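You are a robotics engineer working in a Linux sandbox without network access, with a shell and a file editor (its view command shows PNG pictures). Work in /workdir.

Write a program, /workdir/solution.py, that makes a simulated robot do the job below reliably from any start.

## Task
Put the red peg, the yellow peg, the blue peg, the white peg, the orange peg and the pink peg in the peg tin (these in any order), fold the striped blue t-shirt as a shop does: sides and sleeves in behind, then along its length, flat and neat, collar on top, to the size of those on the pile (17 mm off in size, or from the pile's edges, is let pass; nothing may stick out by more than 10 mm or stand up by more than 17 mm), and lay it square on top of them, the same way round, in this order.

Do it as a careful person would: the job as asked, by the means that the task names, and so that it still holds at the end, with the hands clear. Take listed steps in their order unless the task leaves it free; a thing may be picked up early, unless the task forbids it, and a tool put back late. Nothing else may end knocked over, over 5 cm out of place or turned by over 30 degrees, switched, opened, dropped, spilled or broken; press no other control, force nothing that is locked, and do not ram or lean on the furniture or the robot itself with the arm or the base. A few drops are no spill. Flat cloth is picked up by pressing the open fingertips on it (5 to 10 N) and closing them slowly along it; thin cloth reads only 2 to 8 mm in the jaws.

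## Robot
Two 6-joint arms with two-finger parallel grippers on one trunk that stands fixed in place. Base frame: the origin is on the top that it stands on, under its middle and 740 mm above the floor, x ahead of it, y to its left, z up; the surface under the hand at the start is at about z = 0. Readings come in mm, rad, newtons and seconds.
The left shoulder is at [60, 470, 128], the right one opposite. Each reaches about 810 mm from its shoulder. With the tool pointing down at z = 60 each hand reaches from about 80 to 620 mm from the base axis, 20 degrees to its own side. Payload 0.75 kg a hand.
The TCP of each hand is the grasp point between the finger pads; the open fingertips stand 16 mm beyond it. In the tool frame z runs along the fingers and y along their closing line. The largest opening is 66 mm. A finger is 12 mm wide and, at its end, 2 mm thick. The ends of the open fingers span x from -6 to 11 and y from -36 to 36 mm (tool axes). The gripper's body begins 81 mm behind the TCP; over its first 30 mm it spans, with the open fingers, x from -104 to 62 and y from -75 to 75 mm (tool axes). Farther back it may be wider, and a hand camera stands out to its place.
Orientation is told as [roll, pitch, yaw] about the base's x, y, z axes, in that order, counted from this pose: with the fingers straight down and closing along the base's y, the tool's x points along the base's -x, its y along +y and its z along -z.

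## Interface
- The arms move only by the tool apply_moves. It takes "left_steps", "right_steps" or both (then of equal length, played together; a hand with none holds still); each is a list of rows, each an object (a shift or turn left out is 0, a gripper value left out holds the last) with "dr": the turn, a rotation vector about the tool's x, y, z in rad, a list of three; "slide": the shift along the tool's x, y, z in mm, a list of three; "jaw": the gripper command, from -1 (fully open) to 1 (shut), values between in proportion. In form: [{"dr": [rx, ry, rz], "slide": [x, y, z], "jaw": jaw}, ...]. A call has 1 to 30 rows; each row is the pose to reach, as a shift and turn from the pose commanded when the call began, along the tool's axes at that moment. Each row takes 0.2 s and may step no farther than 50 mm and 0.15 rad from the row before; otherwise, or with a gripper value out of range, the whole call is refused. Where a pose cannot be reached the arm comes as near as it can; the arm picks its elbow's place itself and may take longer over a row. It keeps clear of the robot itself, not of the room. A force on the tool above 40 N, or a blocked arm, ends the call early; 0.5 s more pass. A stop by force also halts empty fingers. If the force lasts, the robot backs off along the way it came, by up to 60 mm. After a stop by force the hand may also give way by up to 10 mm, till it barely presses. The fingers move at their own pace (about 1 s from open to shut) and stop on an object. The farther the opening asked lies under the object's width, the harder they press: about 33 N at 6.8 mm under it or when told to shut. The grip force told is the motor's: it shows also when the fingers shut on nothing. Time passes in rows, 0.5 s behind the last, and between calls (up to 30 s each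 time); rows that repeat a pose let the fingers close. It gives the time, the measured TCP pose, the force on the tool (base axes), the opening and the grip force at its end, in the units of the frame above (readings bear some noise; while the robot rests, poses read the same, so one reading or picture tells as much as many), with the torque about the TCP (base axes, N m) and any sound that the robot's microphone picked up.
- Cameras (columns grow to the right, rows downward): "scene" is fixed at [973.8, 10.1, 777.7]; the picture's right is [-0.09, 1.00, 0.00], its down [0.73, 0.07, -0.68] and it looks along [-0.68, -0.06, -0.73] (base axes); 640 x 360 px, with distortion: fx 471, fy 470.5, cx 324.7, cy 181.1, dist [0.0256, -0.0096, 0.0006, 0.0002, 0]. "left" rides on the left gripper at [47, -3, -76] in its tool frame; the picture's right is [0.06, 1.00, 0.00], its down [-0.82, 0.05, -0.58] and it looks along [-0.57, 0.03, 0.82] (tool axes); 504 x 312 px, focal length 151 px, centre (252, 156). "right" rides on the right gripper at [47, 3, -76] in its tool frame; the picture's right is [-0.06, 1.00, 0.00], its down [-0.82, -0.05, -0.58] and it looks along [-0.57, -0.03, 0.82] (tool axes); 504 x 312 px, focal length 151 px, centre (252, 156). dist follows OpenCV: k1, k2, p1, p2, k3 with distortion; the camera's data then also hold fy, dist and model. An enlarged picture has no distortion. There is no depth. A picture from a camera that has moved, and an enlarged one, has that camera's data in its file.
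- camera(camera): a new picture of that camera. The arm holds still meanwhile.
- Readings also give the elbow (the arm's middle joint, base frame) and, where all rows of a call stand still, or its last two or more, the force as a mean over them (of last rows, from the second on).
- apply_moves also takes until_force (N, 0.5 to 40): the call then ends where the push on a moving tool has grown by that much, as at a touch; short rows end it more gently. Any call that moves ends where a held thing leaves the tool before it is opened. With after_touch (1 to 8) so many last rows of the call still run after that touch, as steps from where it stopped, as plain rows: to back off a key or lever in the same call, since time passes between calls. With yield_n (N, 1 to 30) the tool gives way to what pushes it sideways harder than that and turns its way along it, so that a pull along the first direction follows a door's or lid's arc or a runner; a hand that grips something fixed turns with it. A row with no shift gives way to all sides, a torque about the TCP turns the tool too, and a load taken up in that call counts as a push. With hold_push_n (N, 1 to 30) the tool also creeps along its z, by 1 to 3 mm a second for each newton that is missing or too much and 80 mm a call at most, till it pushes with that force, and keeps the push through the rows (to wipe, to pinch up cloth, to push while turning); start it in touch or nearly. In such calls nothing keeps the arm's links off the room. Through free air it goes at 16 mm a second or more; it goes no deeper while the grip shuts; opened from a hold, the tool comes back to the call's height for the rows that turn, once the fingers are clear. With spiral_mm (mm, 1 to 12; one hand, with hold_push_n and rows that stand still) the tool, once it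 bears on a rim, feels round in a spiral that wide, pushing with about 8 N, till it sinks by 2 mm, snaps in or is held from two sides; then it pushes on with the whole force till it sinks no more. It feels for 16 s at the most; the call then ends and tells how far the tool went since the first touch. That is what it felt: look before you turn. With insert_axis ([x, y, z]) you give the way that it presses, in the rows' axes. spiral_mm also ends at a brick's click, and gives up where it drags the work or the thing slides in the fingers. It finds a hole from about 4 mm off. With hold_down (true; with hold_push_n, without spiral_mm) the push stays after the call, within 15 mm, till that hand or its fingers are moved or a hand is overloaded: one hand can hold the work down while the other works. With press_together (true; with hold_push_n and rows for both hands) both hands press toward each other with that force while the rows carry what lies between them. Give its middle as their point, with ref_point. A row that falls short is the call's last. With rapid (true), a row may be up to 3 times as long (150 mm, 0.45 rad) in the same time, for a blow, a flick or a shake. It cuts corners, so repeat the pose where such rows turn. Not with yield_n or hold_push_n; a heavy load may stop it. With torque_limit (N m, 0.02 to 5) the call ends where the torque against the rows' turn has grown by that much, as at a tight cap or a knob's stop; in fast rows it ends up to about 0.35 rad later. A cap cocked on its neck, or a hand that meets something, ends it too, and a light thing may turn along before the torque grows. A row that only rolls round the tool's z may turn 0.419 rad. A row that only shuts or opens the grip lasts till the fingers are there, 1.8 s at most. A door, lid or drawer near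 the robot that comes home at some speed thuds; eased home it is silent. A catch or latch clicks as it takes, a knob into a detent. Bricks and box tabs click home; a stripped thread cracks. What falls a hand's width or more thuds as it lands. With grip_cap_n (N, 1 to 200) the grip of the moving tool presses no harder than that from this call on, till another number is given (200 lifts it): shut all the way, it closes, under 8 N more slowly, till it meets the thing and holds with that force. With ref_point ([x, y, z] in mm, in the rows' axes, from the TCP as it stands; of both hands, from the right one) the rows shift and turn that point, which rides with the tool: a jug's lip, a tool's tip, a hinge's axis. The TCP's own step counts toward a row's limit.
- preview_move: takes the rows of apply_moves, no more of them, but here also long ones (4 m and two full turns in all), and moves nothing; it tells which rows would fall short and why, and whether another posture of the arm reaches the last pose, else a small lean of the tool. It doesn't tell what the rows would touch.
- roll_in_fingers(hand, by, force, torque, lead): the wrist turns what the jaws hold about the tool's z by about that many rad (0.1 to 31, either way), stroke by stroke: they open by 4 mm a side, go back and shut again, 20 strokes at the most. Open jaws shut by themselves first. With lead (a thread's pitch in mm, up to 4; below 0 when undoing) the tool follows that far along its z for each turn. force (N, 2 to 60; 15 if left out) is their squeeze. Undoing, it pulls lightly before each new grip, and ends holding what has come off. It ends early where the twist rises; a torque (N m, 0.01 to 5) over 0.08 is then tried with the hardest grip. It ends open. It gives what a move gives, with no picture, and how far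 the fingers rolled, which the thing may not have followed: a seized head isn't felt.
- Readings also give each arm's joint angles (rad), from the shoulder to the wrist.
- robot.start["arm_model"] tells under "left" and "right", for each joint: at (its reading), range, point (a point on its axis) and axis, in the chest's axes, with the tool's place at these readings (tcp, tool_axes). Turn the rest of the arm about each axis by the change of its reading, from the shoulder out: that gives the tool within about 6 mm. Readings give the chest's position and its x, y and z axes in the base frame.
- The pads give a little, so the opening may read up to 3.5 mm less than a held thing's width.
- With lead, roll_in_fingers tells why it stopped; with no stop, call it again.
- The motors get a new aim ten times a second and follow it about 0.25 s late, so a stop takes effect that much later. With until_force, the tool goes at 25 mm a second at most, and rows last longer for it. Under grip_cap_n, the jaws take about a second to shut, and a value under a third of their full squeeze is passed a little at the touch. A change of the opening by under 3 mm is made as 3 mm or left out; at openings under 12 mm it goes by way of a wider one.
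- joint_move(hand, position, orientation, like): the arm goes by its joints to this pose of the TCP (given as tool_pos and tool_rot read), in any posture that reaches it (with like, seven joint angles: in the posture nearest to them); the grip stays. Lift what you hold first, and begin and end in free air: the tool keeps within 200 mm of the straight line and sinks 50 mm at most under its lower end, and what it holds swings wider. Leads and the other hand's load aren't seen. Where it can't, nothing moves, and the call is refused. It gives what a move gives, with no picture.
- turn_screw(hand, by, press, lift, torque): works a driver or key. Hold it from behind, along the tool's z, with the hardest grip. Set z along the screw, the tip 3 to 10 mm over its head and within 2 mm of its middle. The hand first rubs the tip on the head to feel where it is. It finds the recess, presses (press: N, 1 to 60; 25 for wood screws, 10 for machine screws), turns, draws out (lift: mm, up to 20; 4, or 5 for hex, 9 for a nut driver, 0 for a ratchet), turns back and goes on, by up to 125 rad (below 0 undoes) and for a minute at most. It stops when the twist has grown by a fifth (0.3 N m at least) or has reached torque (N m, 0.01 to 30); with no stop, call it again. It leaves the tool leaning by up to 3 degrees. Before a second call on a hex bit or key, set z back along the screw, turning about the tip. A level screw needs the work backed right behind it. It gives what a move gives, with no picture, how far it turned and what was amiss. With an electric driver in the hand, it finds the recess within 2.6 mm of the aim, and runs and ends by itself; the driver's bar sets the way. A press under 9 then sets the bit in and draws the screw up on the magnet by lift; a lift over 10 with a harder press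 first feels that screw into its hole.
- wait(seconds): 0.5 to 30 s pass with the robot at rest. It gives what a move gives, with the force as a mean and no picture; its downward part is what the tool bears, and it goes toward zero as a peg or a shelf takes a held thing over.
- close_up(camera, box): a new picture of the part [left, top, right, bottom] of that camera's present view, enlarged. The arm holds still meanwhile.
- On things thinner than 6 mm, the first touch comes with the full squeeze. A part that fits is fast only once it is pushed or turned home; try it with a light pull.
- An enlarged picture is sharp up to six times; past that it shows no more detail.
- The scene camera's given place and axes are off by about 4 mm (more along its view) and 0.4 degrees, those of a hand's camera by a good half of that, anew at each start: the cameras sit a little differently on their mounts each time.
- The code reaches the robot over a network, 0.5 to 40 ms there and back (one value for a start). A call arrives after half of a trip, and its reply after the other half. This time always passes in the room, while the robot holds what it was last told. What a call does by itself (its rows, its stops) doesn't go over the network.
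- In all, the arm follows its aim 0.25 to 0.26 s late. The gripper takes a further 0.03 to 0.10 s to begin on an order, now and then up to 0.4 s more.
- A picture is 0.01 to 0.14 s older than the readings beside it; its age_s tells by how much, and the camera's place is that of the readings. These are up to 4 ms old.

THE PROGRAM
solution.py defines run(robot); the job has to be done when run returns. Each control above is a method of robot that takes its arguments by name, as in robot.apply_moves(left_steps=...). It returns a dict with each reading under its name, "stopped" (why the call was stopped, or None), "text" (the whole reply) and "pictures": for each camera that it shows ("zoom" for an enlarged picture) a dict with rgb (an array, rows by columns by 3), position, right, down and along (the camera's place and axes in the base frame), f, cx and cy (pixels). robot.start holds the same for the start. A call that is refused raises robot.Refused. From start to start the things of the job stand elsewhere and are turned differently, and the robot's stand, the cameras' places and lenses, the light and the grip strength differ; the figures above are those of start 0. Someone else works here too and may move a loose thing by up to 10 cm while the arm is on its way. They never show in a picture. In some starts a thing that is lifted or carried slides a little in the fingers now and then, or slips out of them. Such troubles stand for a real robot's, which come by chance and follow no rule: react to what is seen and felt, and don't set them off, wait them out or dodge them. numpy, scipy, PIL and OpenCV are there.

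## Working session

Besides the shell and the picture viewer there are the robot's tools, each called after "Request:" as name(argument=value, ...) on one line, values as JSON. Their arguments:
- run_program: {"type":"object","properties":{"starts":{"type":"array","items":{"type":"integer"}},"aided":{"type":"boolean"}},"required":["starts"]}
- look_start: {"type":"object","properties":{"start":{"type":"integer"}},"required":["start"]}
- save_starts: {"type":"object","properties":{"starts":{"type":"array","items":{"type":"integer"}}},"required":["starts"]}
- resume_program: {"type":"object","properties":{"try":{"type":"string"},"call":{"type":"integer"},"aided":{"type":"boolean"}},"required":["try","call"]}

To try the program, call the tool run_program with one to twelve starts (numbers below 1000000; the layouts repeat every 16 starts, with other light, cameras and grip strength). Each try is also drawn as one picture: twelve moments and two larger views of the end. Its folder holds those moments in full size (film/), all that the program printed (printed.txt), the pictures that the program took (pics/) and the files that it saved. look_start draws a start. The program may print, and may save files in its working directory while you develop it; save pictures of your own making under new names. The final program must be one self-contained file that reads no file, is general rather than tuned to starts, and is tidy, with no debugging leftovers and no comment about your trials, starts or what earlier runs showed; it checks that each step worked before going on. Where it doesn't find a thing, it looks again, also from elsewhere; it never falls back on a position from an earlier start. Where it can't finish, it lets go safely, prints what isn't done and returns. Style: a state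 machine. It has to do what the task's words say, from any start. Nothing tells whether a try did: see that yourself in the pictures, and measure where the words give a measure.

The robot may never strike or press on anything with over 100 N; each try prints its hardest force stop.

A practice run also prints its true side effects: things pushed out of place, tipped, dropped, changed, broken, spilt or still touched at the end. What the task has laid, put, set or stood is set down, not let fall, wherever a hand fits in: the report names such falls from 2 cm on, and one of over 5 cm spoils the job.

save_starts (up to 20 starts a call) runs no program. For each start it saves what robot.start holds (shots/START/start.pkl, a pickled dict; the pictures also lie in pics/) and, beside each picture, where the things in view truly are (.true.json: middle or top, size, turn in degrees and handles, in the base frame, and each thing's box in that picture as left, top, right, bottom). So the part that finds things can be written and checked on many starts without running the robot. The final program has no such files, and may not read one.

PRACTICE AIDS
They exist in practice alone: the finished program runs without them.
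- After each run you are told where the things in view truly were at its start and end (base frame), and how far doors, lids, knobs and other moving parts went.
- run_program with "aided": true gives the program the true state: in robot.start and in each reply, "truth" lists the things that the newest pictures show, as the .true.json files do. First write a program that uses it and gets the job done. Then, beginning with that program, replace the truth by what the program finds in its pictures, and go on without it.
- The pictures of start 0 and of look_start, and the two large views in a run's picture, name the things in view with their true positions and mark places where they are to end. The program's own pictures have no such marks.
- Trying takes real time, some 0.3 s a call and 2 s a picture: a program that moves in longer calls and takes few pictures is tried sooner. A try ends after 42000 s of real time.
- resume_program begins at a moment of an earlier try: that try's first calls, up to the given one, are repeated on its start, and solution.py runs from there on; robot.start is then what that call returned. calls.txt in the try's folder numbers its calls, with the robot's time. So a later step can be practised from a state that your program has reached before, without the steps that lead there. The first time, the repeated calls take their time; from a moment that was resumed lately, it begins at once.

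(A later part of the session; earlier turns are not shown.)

View /workdir/dev/m2.png

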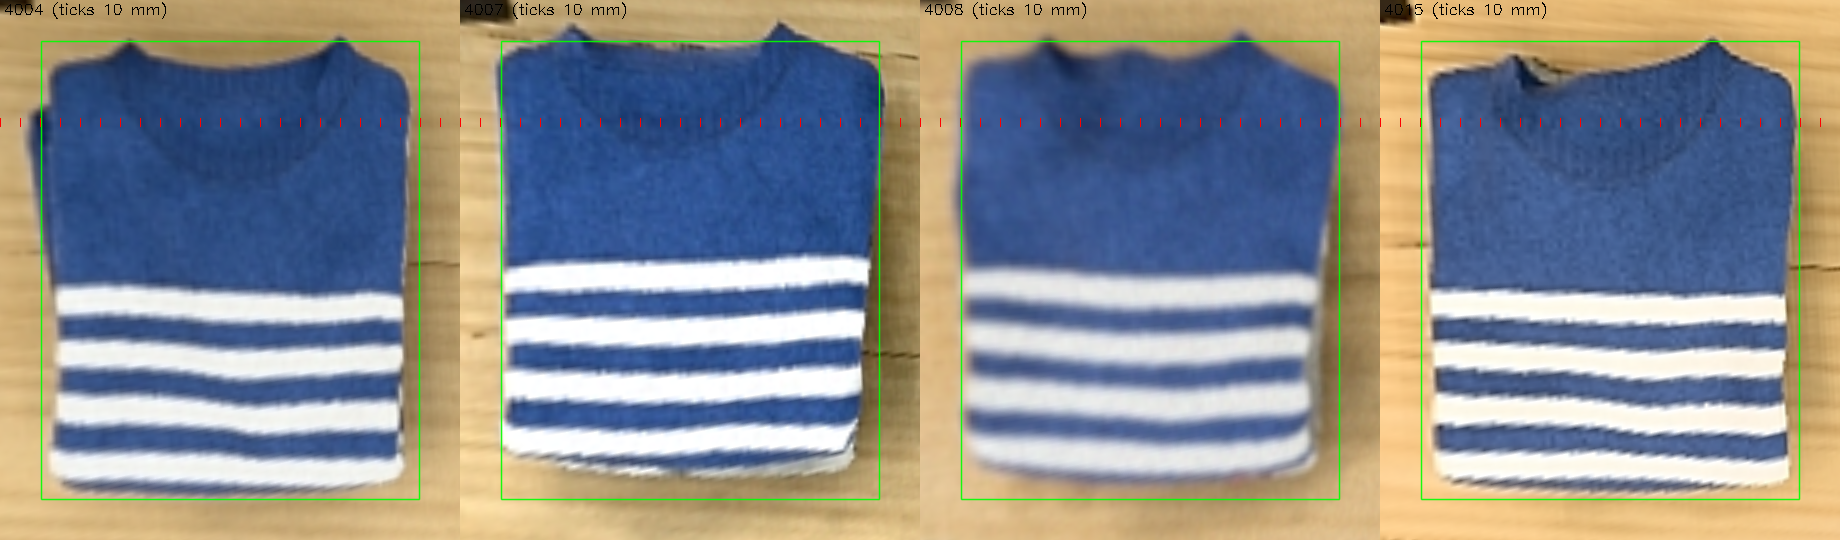

